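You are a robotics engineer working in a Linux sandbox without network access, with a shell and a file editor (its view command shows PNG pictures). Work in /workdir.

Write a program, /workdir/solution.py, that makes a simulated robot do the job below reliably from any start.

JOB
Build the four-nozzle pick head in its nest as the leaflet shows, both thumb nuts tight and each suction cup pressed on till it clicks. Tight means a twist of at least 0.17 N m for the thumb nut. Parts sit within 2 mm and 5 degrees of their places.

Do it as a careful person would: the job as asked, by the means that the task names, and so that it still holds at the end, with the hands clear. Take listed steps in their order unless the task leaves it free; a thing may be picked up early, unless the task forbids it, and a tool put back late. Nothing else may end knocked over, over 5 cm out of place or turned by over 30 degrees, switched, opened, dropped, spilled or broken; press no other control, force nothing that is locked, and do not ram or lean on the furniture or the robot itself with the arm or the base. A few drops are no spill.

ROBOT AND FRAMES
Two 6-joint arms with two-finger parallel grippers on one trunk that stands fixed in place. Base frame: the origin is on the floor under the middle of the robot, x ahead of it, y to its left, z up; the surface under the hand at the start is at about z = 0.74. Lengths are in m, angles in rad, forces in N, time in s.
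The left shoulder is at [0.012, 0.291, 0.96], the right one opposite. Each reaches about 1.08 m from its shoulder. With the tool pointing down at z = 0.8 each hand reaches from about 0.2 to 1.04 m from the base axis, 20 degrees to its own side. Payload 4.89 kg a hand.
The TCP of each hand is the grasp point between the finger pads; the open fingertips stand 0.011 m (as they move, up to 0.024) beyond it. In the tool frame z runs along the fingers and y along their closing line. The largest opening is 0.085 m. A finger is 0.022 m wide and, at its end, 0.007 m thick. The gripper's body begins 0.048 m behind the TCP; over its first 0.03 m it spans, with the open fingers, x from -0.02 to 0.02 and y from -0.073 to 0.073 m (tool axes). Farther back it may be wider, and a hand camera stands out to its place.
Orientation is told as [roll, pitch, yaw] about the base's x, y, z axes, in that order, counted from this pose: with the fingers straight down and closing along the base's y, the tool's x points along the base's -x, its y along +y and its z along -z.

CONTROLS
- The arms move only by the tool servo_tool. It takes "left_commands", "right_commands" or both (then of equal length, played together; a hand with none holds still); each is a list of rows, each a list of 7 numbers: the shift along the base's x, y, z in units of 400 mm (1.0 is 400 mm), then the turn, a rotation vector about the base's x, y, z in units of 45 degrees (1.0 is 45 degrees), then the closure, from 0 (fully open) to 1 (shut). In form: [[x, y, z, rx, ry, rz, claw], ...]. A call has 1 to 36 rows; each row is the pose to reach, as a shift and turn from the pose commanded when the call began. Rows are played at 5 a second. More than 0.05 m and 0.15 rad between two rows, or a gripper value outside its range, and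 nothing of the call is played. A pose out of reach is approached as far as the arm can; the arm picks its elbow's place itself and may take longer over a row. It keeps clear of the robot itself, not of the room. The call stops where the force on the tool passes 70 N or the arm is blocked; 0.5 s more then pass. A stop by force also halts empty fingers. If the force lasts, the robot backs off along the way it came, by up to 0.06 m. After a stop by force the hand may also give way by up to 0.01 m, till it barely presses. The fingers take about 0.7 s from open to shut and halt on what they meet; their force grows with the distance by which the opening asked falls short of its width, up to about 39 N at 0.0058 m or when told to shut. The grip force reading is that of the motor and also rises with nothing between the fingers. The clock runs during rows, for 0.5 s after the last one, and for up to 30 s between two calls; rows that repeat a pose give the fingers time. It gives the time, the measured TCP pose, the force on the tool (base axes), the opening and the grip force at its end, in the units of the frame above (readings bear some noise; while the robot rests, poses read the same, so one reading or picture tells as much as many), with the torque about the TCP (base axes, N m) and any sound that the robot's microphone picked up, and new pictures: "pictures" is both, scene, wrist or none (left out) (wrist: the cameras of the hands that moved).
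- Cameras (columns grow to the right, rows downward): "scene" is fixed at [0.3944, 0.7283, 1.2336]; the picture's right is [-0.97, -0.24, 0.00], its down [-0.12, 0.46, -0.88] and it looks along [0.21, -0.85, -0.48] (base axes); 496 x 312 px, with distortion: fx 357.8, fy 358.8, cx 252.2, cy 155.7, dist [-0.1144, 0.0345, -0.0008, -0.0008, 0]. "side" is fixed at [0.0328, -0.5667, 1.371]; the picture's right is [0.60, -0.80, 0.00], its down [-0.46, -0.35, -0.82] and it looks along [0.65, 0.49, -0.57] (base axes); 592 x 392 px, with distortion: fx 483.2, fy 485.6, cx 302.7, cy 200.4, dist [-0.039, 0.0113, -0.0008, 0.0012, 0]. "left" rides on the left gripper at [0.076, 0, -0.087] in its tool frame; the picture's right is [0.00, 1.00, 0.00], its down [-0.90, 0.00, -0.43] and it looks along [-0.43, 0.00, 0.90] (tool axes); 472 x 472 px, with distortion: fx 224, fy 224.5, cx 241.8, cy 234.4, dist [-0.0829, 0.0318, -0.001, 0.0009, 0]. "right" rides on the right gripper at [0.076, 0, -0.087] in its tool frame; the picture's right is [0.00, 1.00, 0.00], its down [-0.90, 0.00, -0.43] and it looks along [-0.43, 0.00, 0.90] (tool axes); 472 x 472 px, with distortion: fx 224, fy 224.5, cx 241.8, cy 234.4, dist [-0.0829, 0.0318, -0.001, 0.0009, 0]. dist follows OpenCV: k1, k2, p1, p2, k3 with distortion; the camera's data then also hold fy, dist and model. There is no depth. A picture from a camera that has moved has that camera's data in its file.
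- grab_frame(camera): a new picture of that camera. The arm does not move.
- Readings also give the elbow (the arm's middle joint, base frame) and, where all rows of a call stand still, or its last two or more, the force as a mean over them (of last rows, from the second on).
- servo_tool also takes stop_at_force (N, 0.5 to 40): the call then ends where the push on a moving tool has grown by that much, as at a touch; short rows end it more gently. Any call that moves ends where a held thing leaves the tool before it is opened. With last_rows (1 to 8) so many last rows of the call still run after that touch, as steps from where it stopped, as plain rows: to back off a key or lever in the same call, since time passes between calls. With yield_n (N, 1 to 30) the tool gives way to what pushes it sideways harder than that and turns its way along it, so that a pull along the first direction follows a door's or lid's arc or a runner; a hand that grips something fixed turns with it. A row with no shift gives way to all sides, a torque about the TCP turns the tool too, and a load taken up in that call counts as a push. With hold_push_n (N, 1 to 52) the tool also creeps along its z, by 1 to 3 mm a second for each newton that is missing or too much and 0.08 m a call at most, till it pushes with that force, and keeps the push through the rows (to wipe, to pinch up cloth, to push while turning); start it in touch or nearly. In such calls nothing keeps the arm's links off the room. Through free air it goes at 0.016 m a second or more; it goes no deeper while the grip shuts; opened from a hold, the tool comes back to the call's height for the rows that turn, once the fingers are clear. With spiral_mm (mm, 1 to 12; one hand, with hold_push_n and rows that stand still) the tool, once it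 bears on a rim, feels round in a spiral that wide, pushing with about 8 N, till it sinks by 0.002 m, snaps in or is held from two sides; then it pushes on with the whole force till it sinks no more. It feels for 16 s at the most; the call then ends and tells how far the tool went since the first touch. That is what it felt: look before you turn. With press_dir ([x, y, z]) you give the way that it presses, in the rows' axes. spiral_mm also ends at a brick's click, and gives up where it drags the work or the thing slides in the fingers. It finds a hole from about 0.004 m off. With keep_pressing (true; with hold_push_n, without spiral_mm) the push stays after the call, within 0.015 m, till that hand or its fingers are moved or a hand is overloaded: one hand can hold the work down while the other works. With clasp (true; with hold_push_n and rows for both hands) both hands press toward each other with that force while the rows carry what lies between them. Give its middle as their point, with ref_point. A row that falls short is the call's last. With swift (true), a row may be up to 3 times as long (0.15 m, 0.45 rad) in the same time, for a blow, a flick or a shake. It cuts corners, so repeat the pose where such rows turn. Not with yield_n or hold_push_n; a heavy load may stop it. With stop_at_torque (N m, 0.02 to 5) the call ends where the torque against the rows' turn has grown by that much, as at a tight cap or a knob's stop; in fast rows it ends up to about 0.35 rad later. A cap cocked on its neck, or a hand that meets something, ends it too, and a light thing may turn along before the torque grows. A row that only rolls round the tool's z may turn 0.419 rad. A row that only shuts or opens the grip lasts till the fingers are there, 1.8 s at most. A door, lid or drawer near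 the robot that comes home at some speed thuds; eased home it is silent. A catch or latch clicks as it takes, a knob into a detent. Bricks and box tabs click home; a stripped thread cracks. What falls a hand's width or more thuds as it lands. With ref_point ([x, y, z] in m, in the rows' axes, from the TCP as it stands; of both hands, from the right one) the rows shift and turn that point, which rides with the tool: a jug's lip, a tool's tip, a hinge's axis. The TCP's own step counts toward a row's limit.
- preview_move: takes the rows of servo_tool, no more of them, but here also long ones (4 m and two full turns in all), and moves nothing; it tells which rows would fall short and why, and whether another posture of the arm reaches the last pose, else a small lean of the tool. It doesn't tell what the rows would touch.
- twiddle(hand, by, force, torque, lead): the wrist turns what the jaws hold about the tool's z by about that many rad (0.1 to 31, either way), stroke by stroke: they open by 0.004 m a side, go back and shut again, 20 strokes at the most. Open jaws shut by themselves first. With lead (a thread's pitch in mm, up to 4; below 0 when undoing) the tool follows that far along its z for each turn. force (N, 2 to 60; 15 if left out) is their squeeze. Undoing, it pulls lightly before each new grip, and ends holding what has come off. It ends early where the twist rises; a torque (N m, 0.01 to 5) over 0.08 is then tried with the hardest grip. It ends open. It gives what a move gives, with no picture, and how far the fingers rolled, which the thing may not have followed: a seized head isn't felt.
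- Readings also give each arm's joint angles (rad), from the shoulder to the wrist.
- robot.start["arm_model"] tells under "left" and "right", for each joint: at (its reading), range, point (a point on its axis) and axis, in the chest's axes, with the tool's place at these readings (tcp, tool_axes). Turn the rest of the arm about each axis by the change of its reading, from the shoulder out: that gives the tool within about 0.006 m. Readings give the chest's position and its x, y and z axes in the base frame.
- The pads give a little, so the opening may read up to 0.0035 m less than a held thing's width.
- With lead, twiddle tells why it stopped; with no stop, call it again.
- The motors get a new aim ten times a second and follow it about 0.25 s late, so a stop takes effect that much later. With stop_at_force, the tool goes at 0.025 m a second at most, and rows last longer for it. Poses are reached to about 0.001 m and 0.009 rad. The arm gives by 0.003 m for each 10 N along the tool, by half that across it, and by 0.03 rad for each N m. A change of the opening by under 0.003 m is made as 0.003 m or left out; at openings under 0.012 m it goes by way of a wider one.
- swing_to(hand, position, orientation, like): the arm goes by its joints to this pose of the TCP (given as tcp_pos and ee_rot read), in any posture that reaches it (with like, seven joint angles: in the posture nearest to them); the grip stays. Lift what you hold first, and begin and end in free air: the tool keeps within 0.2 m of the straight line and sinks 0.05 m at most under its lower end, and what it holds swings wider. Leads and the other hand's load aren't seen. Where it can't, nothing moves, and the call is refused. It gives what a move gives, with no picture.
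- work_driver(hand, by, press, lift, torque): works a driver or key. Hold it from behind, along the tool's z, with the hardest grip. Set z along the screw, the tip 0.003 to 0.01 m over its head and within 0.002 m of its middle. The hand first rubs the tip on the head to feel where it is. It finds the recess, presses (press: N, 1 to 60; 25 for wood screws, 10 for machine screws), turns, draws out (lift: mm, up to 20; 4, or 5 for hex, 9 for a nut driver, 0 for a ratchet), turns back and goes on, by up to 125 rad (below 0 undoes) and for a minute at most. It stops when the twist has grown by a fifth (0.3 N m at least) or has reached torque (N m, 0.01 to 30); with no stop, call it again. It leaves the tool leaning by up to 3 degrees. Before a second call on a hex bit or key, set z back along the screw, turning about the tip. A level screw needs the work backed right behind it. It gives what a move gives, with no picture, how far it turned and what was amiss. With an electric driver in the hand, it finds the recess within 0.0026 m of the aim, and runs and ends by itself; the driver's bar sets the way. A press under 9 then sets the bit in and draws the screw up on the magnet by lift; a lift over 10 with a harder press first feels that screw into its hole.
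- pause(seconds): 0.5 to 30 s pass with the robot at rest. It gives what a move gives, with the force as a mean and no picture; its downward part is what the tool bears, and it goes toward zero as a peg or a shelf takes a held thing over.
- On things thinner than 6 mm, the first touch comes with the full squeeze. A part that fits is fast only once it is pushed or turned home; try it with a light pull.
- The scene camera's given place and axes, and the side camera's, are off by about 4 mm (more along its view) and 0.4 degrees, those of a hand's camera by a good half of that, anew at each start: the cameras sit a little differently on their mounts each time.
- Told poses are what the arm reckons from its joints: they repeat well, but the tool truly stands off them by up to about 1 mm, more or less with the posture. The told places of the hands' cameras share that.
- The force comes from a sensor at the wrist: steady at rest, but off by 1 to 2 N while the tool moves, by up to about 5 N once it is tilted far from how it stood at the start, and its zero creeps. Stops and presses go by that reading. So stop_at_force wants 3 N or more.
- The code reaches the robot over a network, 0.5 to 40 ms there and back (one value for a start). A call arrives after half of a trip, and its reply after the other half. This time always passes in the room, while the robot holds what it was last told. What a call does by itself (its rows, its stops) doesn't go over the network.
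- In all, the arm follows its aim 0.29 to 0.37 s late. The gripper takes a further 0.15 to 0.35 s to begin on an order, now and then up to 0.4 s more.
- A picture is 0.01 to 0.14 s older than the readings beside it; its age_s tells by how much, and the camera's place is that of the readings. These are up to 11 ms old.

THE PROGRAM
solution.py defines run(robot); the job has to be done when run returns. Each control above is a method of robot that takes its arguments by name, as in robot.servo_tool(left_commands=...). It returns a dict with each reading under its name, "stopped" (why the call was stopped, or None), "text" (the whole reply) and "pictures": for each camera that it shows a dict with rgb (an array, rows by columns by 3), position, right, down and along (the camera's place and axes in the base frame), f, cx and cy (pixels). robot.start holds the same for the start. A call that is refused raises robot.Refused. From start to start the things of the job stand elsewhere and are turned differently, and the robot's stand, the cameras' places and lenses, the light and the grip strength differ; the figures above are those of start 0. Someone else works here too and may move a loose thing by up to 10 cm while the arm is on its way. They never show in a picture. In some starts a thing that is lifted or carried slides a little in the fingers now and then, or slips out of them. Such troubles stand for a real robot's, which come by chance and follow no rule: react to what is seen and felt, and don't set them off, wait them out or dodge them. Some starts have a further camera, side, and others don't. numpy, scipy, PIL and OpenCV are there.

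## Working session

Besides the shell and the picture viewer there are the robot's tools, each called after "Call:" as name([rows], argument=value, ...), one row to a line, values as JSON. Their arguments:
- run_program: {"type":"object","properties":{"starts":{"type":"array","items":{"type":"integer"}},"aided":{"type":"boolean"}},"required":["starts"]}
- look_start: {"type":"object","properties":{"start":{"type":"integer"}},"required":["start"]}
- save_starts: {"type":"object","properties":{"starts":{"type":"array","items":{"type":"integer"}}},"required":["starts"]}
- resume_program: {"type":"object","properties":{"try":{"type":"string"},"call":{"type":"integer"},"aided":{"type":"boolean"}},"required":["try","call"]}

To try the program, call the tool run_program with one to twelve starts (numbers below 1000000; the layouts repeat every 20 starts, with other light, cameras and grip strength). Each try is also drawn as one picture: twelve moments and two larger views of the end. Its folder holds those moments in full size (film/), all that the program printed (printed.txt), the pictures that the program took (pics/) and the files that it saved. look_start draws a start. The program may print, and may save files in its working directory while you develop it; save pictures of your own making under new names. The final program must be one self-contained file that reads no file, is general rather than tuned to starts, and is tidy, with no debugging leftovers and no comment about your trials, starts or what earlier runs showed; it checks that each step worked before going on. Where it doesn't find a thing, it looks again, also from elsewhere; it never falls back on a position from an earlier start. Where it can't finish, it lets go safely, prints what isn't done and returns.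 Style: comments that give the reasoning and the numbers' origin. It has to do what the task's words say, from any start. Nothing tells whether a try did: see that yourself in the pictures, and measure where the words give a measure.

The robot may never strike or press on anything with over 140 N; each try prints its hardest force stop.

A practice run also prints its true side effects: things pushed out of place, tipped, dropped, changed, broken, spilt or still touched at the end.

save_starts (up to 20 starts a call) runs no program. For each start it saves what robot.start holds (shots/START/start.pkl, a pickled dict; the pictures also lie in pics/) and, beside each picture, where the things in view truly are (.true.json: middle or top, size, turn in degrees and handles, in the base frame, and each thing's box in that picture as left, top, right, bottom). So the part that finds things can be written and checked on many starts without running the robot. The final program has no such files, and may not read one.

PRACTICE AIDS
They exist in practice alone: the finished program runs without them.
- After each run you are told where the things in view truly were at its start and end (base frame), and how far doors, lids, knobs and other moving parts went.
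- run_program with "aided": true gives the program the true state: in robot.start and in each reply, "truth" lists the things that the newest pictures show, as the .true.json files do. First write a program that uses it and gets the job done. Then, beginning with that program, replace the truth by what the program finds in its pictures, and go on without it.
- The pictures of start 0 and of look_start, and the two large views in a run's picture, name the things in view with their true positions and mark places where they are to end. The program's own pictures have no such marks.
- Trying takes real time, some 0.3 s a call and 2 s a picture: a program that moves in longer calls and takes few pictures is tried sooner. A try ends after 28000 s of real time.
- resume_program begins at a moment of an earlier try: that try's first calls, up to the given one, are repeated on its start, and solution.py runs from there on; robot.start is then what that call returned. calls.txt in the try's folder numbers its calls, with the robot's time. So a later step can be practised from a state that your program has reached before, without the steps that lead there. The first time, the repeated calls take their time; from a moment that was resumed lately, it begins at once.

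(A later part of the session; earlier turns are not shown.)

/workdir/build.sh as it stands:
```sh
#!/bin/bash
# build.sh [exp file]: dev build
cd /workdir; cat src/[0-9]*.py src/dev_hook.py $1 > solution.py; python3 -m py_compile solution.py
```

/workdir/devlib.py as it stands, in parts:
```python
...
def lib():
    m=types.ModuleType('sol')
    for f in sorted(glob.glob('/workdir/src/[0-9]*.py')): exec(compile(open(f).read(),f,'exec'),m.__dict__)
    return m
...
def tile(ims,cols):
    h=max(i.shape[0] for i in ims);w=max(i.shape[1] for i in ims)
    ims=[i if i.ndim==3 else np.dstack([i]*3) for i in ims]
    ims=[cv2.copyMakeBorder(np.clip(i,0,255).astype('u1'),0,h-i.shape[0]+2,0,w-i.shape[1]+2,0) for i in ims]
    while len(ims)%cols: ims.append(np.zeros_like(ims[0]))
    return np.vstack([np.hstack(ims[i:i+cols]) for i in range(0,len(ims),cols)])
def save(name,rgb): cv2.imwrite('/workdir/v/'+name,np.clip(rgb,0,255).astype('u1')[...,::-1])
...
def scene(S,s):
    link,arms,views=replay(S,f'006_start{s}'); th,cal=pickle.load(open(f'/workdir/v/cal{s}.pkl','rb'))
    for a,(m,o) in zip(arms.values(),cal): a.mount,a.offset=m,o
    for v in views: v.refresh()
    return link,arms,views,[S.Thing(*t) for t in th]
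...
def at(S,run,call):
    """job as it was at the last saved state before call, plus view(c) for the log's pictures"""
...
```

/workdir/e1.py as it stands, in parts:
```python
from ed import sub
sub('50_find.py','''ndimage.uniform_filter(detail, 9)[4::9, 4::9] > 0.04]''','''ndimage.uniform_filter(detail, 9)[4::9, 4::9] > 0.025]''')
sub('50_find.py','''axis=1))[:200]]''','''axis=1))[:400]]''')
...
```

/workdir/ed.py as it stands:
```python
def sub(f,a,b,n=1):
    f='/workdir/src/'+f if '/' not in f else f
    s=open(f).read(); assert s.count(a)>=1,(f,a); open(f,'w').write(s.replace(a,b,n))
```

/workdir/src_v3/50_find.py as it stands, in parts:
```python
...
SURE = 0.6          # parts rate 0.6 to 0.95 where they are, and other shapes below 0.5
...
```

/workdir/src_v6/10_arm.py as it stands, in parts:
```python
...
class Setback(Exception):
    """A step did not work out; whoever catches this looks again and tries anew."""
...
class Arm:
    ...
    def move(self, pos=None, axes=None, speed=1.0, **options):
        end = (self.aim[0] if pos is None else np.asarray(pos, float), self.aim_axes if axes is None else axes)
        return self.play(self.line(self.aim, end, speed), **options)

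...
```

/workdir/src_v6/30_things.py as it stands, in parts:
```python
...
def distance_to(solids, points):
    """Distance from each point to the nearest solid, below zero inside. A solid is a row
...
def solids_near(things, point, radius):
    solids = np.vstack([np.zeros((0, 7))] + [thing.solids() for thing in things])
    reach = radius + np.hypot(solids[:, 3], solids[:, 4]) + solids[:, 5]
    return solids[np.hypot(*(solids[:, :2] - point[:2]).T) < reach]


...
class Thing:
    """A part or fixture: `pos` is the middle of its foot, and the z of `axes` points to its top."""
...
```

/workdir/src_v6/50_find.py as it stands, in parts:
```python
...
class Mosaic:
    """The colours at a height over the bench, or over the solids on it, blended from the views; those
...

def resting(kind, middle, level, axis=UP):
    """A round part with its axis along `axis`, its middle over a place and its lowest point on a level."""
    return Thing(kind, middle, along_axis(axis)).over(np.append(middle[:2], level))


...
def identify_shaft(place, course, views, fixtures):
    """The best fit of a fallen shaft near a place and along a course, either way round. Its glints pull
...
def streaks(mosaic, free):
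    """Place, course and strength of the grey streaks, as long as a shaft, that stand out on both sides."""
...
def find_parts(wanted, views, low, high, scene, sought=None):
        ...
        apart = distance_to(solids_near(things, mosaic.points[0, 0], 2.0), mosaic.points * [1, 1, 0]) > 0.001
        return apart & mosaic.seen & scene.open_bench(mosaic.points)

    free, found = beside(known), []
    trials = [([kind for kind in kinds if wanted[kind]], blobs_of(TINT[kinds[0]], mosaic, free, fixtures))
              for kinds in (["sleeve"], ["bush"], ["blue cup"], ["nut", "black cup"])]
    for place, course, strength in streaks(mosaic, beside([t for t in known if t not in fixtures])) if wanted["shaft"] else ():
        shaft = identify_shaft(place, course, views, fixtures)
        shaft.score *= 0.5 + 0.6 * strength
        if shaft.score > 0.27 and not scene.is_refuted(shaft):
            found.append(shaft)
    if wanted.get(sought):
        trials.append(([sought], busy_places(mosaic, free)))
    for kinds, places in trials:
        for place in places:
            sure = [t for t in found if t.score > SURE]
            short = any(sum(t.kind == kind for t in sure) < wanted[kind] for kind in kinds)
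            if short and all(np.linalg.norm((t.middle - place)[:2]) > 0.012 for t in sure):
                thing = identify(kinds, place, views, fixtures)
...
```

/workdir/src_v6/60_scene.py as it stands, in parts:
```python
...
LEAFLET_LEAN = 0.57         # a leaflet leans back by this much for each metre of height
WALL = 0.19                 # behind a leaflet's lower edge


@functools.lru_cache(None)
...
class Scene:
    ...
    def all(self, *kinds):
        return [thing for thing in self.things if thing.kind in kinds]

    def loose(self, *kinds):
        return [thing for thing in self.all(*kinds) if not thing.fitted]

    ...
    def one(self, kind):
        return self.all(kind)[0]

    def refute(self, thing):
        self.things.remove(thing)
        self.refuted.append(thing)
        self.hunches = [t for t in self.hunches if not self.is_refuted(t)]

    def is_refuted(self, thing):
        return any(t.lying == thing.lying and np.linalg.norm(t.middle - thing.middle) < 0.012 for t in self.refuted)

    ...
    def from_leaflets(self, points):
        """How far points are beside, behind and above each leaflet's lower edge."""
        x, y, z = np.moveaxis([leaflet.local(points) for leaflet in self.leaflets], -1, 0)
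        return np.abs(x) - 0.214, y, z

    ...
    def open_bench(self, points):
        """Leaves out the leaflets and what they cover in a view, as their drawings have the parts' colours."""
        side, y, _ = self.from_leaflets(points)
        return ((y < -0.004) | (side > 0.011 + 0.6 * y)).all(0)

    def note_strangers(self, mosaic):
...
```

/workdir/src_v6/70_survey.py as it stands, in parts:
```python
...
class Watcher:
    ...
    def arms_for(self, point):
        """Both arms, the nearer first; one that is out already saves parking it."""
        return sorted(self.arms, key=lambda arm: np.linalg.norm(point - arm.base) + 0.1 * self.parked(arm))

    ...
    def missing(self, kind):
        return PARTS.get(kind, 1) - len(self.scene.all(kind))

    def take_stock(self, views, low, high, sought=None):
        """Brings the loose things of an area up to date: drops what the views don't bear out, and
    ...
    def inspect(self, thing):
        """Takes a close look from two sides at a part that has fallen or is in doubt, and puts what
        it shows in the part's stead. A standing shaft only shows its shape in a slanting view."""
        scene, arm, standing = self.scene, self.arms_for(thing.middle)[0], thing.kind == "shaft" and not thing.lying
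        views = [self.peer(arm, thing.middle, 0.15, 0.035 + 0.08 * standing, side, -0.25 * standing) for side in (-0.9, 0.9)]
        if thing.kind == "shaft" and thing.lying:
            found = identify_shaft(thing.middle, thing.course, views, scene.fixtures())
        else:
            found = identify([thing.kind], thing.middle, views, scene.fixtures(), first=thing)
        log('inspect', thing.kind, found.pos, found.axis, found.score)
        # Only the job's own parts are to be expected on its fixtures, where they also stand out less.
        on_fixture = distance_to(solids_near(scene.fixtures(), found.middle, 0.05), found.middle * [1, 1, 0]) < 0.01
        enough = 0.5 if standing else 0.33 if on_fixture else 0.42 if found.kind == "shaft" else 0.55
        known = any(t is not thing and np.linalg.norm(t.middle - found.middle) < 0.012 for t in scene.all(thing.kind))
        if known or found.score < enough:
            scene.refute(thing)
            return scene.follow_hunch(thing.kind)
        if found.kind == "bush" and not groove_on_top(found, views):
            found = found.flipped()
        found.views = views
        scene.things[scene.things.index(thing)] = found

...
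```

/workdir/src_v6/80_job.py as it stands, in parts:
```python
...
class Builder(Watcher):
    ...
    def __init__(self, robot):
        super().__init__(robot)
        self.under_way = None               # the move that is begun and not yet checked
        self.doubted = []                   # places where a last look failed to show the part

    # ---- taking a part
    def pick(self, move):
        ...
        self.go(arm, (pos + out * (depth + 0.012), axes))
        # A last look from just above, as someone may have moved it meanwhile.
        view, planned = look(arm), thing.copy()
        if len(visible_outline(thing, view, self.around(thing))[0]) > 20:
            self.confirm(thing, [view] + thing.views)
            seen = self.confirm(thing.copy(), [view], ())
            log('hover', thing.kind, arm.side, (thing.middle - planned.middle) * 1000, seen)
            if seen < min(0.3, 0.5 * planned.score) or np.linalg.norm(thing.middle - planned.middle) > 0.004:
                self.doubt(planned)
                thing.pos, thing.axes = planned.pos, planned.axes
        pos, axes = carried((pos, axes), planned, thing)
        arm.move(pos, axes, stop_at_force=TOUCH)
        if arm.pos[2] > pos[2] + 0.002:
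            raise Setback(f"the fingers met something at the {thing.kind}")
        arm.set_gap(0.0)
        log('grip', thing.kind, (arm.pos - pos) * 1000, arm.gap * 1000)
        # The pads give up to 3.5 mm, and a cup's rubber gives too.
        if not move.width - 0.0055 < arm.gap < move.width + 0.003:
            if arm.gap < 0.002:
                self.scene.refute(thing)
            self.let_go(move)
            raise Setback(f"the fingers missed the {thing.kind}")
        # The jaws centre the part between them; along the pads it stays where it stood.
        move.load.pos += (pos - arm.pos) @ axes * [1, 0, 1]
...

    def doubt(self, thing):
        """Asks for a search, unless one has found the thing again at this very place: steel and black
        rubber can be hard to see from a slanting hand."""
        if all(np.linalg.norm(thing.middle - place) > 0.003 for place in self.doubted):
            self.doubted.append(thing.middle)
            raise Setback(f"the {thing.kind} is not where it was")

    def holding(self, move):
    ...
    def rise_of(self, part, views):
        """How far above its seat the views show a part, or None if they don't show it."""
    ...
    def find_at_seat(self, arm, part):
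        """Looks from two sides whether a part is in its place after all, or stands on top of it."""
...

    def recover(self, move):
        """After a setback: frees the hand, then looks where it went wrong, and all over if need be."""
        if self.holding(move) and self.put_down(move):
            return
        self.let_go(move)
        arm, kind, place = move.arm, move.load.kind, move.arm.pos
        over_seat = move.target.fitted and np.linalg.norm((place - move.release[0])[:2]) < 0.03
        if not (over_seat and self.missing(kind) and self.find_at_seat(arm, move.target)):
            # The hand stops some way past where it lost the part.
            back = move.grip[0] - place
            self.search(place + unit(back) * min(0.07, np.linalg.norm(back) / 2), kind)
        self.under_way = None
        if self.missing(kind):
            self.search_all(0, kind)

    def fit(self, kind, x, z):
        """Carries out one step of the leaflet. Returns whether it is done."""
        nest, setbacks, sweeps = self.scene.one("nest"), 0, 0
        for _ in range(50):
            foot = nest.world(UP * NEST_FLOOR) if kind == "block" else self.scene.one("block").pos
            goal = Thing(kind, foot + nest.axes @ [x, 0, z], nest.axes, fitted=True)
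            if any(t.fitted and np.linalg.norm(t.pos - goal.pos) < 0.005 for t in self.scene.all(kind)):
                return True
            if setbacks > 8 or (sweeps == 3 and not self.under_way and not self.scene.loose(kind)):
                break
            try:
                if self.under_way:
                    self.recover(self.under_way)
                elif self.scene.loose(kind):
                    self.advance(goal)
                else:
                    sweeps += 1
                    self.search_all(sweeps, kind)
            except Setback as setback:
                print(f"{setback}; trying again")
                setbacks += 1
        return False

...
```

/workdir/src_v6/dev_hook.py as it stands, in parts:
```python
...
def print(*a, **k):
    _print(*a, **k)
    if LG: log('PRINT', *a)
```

View /workdir/v/a.png

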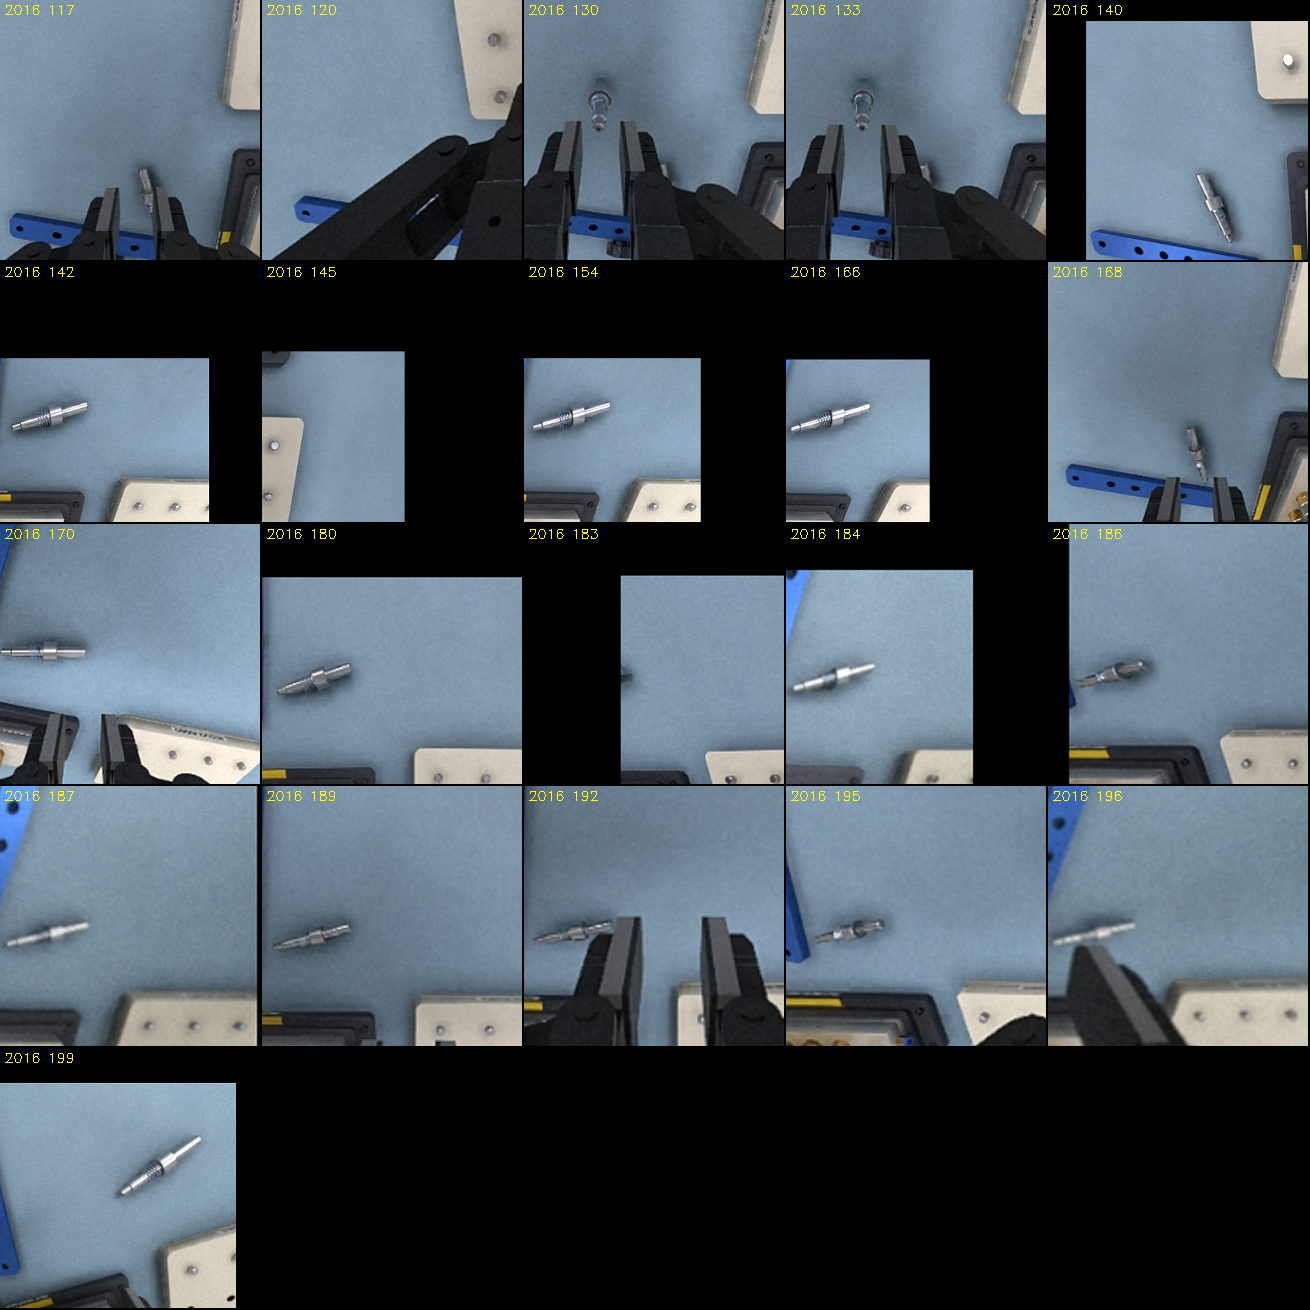

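```bash
cd /workdir && cat > t44.py <<'E'
from devlib import *
S=lib()
job,views,L=at(S,'023_start2016',166)
sc=job.scene
for t in sc.loose('shaft'): print(t.pos,t.score); sc.refute(t)
vs=views(174,196)
low,high=job.area[0]-0.03,job.area[1]+0.03
known, fixtures = [t for t in sc.things if t.round], sc.fixtures()
mosaic = S.Mosaic(vs, 0.014, low, high, 6, S.solids_near([t for t in fixtures if t.fitted], np.zeros(3), 2.0))
def beside(things):
    apart = S.distance_to(S.solids_near(things, mosaic.points[0, 0], 2.0), mosaic.points * [1, 1, 0]) > 0.001
    return apart & mosaic.seen & sc.open_bench(mosaic.points)
for place, course, strength in S.streaks(mosaic, beside([t for t in known if t not in fixtures])):
    sh=S.identify_shaft(place,course,vs,fixtures)
    print(place.round(3),round(course,2),round(strength,2),'->',sh.middle.round(3),round(sh.score,2),round(sh.score*(0.5+0.6*strength),2),sc.is_refuted(sh))
im=np.exp(mosaic.logs[...,:1]+np.dstack([mosaic.logs[...,1],0*mosaic.logs[...,1],mosaic.logs[...,2]]))*[120,150,170]
save('a.png',cv2.resize(im[::-1,::-1].astype('f4'),None,fx=2,fy=2,interpolation=cv2.INTER_CUBIC))
E
python3 t44.py
```

```text
[ 0.6499 -0.0129  0.74  ] 0.49203677314062555
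[ 0.65  -0.042  0.754] 1.88 0.84 -> [ 0.652 -0.046  0.747] 0.36 0.36 False
[ 0.776 -0.064  0.754] 1.57 0.76 -> [ 0.765 -0.082  0.79 ] 0.29 0.28 False
[ 0.738 -0.164  0.754] 1.57 0.75 -> [ 0.733 -0.144  0.775] 0.19 0.18 False
[0.706 0.502 0.754] 1.57 0.74 -> [0.707 0.482 0.747] 0.03 0.02 False
[ 0.738 -0.06   0.754] 1.57 0.7 -> [ 0.731 -0.081  0.776] 0.33 0.3 False
[ 0.776 -0.162  0.754] 1.57 0.7 -> [ 0.767 -0.155  0.781] 0.18 0.17 False
[ 0.746 -0.096  0.788] 1.57 0.69 -> [ 0.741 -0.105  0.786] 0.26 0.24 False
[0.704 0.532 0.754] 1.73 0.65 -> [0.7   0.542 0.747] 0.08 0.07 False
[0.708 0.452 0.754] 1.57 0.61 -> [0.707 0.449 0.747] 0.04 0.03 False
[0.706 0.48  0.754] 1.57 0.6 -> [0.707 0.468 0.747] 0.02 0.02 False
[ 0.776 -0.122  0.754] 1.57 0.57 -> [ 0.767 -0.103  0.781] 0.29 0.24 False
[ 0.736 -0.114  0.754] 1.57 0.56 -> [ 0.732 -0.102  0.776] 0.37 0.3 False
[ 0.774 -0.102  0.754] 1.41 0.54 -> [ 0.765 -0.109  0.791] 0.28 0.23 False
[ 0.746 -0.122  0.788] 1.57 0.53 -> [ 0.752 -0.116  0.79 ] 0.38 0.31 False
```

View /workdir/v/a.png

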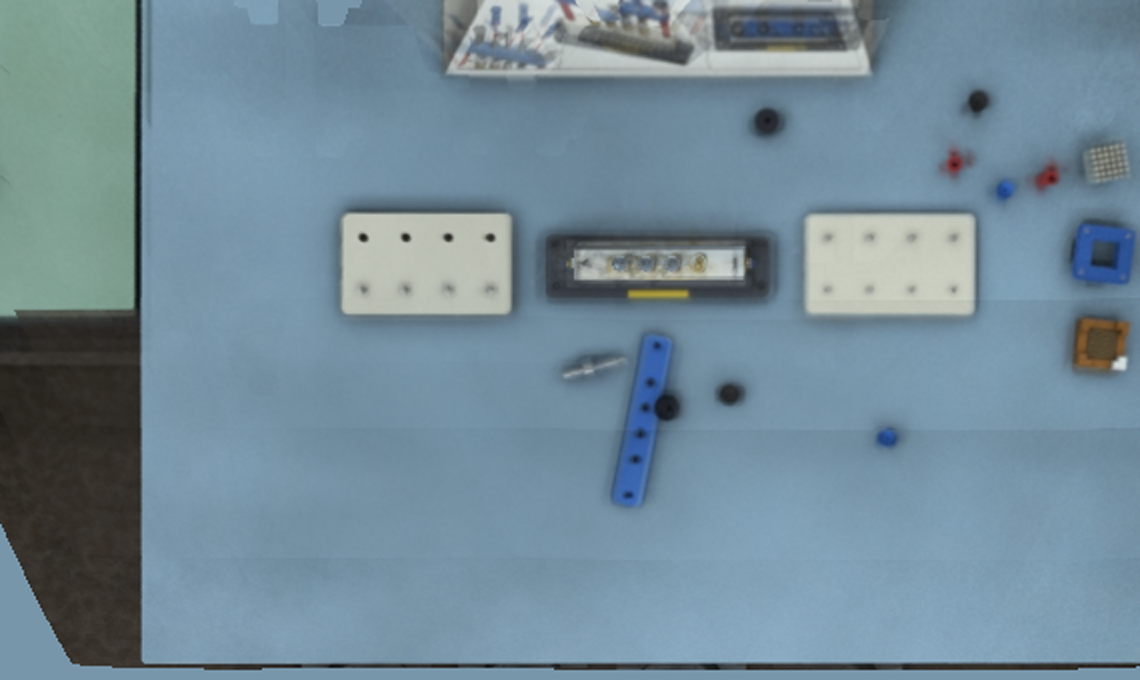

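```bash
cd /workdir && cat > t45.py <<'E'
from devlib import *
import sys
S=lib(); ims=[]
for run in sys.argv[1:]:
    job,views,L=at(S,run,60); vs=views(0,45); nest=job.scene.one('nest').pos
    m=S.Mosaic(vs,0.0,(nest[0]-0.55,-0.9),(nest[0]+0.3,0.9),6)
    b=(np.hypot(m.logs[...,1],m.logs[...,2])<0.12)&m.seen
    j=np.abs(m.points[0,:,1]-nest[1])<0.3; xs=m.points[:,0,0][b[:,j].mean(1)>0.6]
    i=np.abs(m.points[:,0,0]-nest[0]+0.2)<0.1; ys=m.points[0,:,1][b[i].mean(0)>0.6]
    print(run,nest[:2].round(3),'front %.3f left %.3f right %.3f'%(xs.min()-nest[0],ys.max()-nest[1],ys.min()-nest[1]))
    im=np.exp(m.logs[...,:1]+np.dstack([m.logs[...,1],0*m.logs[...,1],m.logs[...,2]]))*[120,150,170]*m.seen[...,None]
    ims.append(cv2.resize(im[::-1,::-1].astype('f4'),None,fx=.5,fy=.5,interpolation=cv2.INTER_AREA)); del L
save('a.png',tile(ims,3))
E
python3 t45.py 023_start3016 023_start3007 023_start3013 023_start2010 023_start1104 023_start1109 022_start3001 022_start3005 022_start3012 022_start3019 020_start1102 020_start1115
```

```text
023_start3016 [ 0.755 -0.11 ] front -0.386 left 0.524 right -0.614
023_start3007 [0.605 0.04 ] front -0.386 left 0.524 right -0.638
023_start3013 [ 0.655 -0.01 ] front -0.386 left 0.524 right -0.642
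023_start2010 [ 0.605 -0.06 ] front -0.382 left 0.524 right -0.638
023_start1104 [ 0.605 -0.01 ] front -0.386 left 0.524 right -0.636
023_start1109 [0.605 0.04 ] front -0.386 left 0.524 right -0.646
022_start3001 [0.605 0.04 ] front -0.384 left 0.524 right -0.644
022_start3005 [ 0.705 -0.059] front -0.388 left 0.523 right -0.643
022_start3012 [ 0.755 -0.01 ] front -0.386 left 0.524 right -0.646
022_start3019 [ 0.706 -0.01 ] front -0.378 left 0.524 right -0.638
020_start1102 [0.655 0.041] front -0.384 left 0.523 right -0.631
020_start1115 [0.605 0.04 ] front -0.384 left 0.524 right -0.646
```

View /workdir/v/a.png

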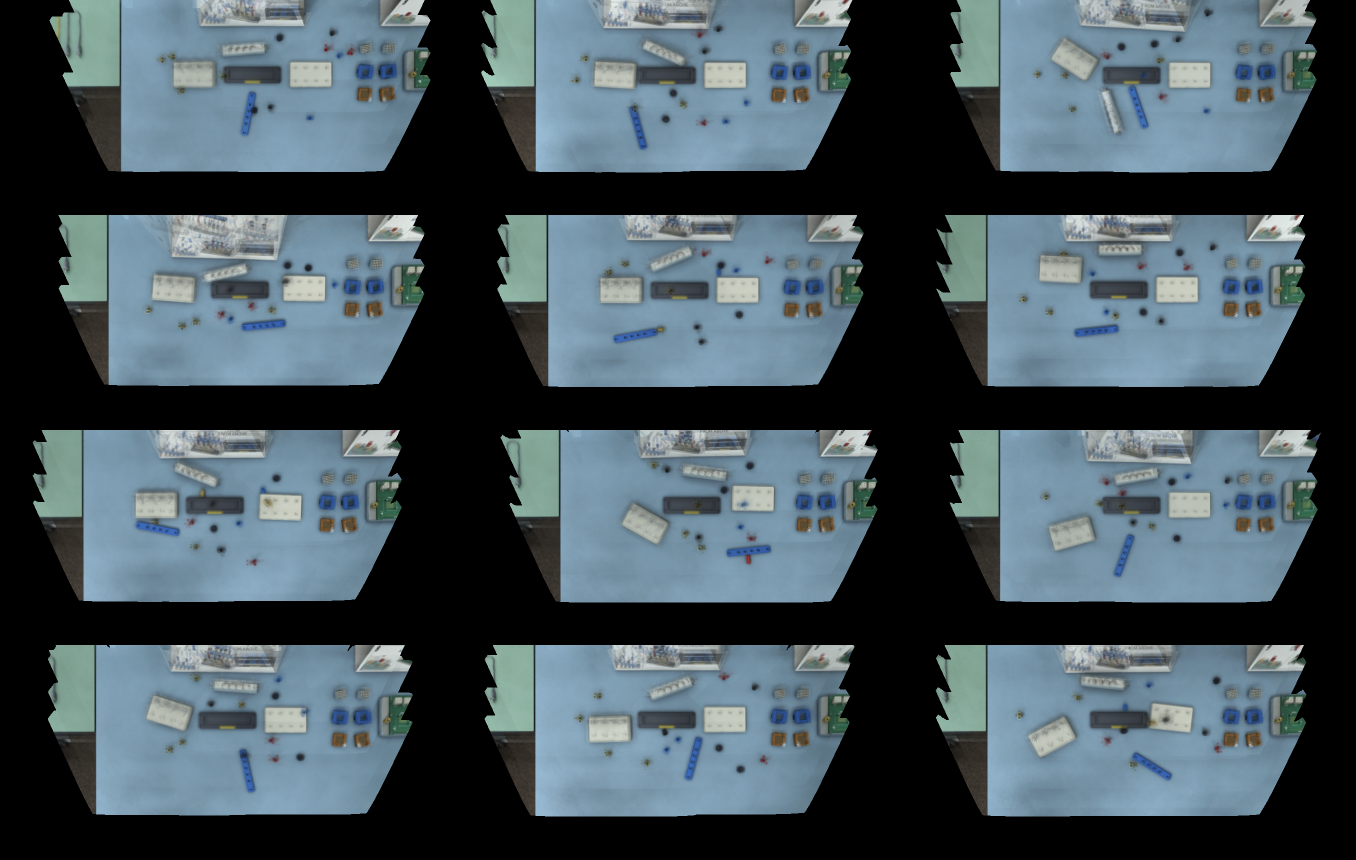

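```bash
cd /workdir && python3 - <<'E'
from ed import sub
# the bench's limits
sub('60_scene.py','''WALL = 0.19                 # behind a leaflet's lower edge
''','''WALL = 0.19                 # behind a leaflet's lower edge
FRONT, LEFT = 0.385, 0.515  # the bench ends just beyond these distances from the nest
''')
sub('60_scene.py','''        """Leaves out the leaflets and what they cover in a view, as their drawings have the parts' colours."""
        side, y, _ = self.from_leaflets(points)
        return ((y < -0.004) | (side > 0.011 + 0.6 * y)).all(0)
''','''        """Where a part can be: on the bench, less the leaflets and what they cover in a view, as their
        drawings have the parts' colours."""
        (side, y, _), way = self.from_leaflets(points), points - self.one("nest").pos
        return ((y < -0.004) | (side > 0.011 + 0.6 * y)).all(0) & (way[..., 0] > -FRONT) & (way[..., 1] < LEFT)
''')
sub('50_find.py','''        shaft.score *= 0.5 + 0.6 * strength
        if shaft.score > 0.27 and not scene.is_refuted(shaft):
''','''        # The fixtures' edges make streaks too; on the plain bench little else does.
        shaft.score *= (0.5 + 0.6 * strength) * (1.0 if on_fixture(shaft, fixtures) else 1.7)
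        if shaft.score > (SURE if scene.is_refuted(shaft) else 0.27):
''')
sub('50_find.py','''def resting(kind''','''def on_fixture(thing, fixtures):
    return distance_to(solids_near(fixtures, thing.middle, 0.05), thing.middle * [1, 1, 0]) < 0.01


def resting(kind''')
sub('70_survey.py','''        on_fixture = distance_to(solids_near(scene.fixtures(), found.middle, 0.05), found.middle * [1, 1, 0]) < 0.01
        enough = 0.5 if standing else 0.33 if on_fixture else 0.42 if found.kind == "shaft" else 0.55
''','''        enough = 0.5 if standing else 0.33 if on_fixture(found, scene.fixtures()) else 0.42 if found.kind == "shaft" else 0.55
''')
# repeated failures at one place
sub('80_job.py','''        self.doubted = []                   # places where a last look failed to show the part
''','''        self.failures = []                  # places where taking a part has failed
''')
sub('80_job.py','''                self.doubt(planned)
                thing.pos, thing.axes = planned.pos, planned.axes
''','''                if not self.failed_before(planned):
                    raise Setback(f"the {thing.kind} is not where it was")
                # A search has found it here again; steel and black rubber can be hard to see from a slanting hand.
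                thing.pos, thing.axes = planned.pos, planned.axes
''')
sub('80_job.py','''        if arm.pos[2] > pos[2] + 0.002:
            raise''','''        if arm.pos[2] > pos[2] + 0.002:
            if self.failed_before(planned):
                self.scene.refute(thing)
            raise''')
sub('80_job.py','''    def doubt(self, thing):
        """Asks for a search, unless one has found the thing again at this very place: steel and black
        rubber can be hard to see from a slanting hand."""
        if all(np.linalg.norm(thing.middle - place) > 0.003 for place in self.doubted):
            self.doubted.append(thing.middle)
            raise Setback(f"the {thing.kind} is not where it was")
''','''    def failed_before(self, thing):
        """Notes a failure at a thing, and tells whether there was one at this very place already."""
        self.failures.append(thing.middle)
        return any(np.linalg.norm(thing.middle - place) < 0.003 for place in self.failures[:-1])
''')
# the seat
sub('80_job.py','''    def recover(self, move):''','''    def recover(self, move, goal):''')
sub('80_job.py','''        over_seat = move.target.fitted and np.linalg.norm((place - move.release[0])[:2]) < 0.03
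        if not (over_seat and self.missing(kind) and self.find_at_seat(arm, move.target)):
''','''        near_seat = kind == goal.kind and np.linalg.norm((place - goal.pos)[:2]) < 0.08
        if not (near_seat and self.missing(kind) and self.find_at_seat(arm, goal)):
''')
sub('80_job.py','''        nest, setbacks, sweeps = self.scene.one("nest"), 0, 0
''','''        nest, setbacks, sweeps, seat_seen = self.scene.one("nest"), 0, 0, False
''')
sub('80_job.py','''                    self.recover(self.under_way)
''','''                    self.recover(self.under_way, goal)
                elif self.missing(kind) and not seat_seen:
                    # A part that is lost may have dropped into this very place.
                    seat_seen = True
                    self.find_at_seat(self.arms_for(goal.pos)[0], goal)
''')
E
python3 t44.py | head -8; grep -n "one(\"block\")" src/*.py
```

```text
[ 0.6499 -0.0129  0.74  ] 0.49203677314062555
[ 0.65  -0.042  0.754] 1.88 0.84 -> [ 0.652 -0.046  0.747] 0.36 0.36 False
[ 0.776 -0.064  0.754] 1.57 0.76 -> [ 0.765 -0.082  0.79 ] 0.29 0.28 False
[ 0.738 -0.164  0.754] 1.57 0.75 -> [ 0.733 -0.144  0.775] 0.19 0.18 False
[ 0.738 -0.06   0.754] 1.57 0.7 -> [ 0.731 -0.081  0.776] 0.33 0.3 False
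[ 0.776 -0.162  0.754] 1.57 0.7 -> [ 0.767 -0.155  0.781] 0.18 0.17 False
[ 0.746 -0.096  0.788] 1.57 0.69 -> [ 0.741 -0.105  0.786] 0.26 0.24 False
[ 0.776 -0.122  0.754] 1.57 0.57 -> [ 0.767 -0.103  0.781] 0.29 0.24 False
src/80_job.py:208:        block, head = self.scene.one("block"), [t for t in self.scene.things if t.fitted]
src/80_job.py:326:            foot = nest.world(UP * NEST_FLOOR) if kind == "block" else self.scene.one("block").pos
```

```bash
cd /workdir && cat > t46.py <<'E'
from devlib import *
import time
S=lib()
for lo,hi,k in ((174,196,1),(223,245,2)):
    job,views,L=at(S,'023_start2016',166); sc=job.scene
    for t in sc.loose('shaft'): sc.refute(t)
    t0=time.time(); job.take_stock(views(lo,hi),job.area[0]-0.03*k,job.area[1]+0.03*k,'shaft')
    print([(t.middle.round(3),round(t.score,2),t.lying) for t in sc.loose('shaft')],[(t.middle.round(3),round(t.score,2)) for t in sc.hunches],time.time()-t0)
# the seat: filled (3007, views 148..) 
job,views,L=at(S,'023_start3007',114); S.log=print
nest,block=job.scene.one('nest'),job.scene.one('block')
for x in S.PITCHES:
    g=S.Thing('shaft',block.pos+nest.axes@[x,0,0.014],nest.axes,fitted=True)
    print(g.pos,job.rise_of(g,views(148,148)+views(152,152)))
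E
python3 t46.py; ./build.sh main_dev.py
```

```text
[(array([ 0.652, -0.046,  0.747]), np.float64(0.61), np.True_)] [(array([ 0.752, -0.116,  0.79 ]), np.float64(0.31)), (array([ 0.732, -0.102,  0.776]), np.float64(0.3)), (array([ 0.731, -0.081,  0.776]), np.float64(0.3)), (array([ 0.765, -0.082,  0.79 ]), np.float64(0.28))] 30.035407066345215
[(array([0.635, 0.042, 0.747]), np.float64(0.88), np.True_)] [(array([ 0.753, -0.114,  0.79 ]), np.float64(0.37)), (array([ 0.755, -0.12 ,  0.793]), np.float64(0.34)), (array([ 0.767, -0.107,  0.783]), np.float64(0.29))] 30.172574520111084
seated shaft [0.65 0.57 0.51 0.46 0.42 0.42 0.36 0.35 0.35 0.35]
[0.6041 0.0788 0.764 ] 0.0
seated shaft [0.6  0.59 0.56 0.45 0.43 0.45 0.43 0.38 0.39 0.39]
[0.6041 0.0528 0.764 ] 0.0
seated shaft [0.32 0.25 0.21 0.18 0.18 0.19 0.2  0.19 0.18 0.21]
[0.604  0.0268 0.764 ] None
seated shaft [0.24 0.22 0.21 0.19 0.21 0.25 0.21 0.23 0.28 0.28]
[0.604  0.0008 0.764 ] None
```

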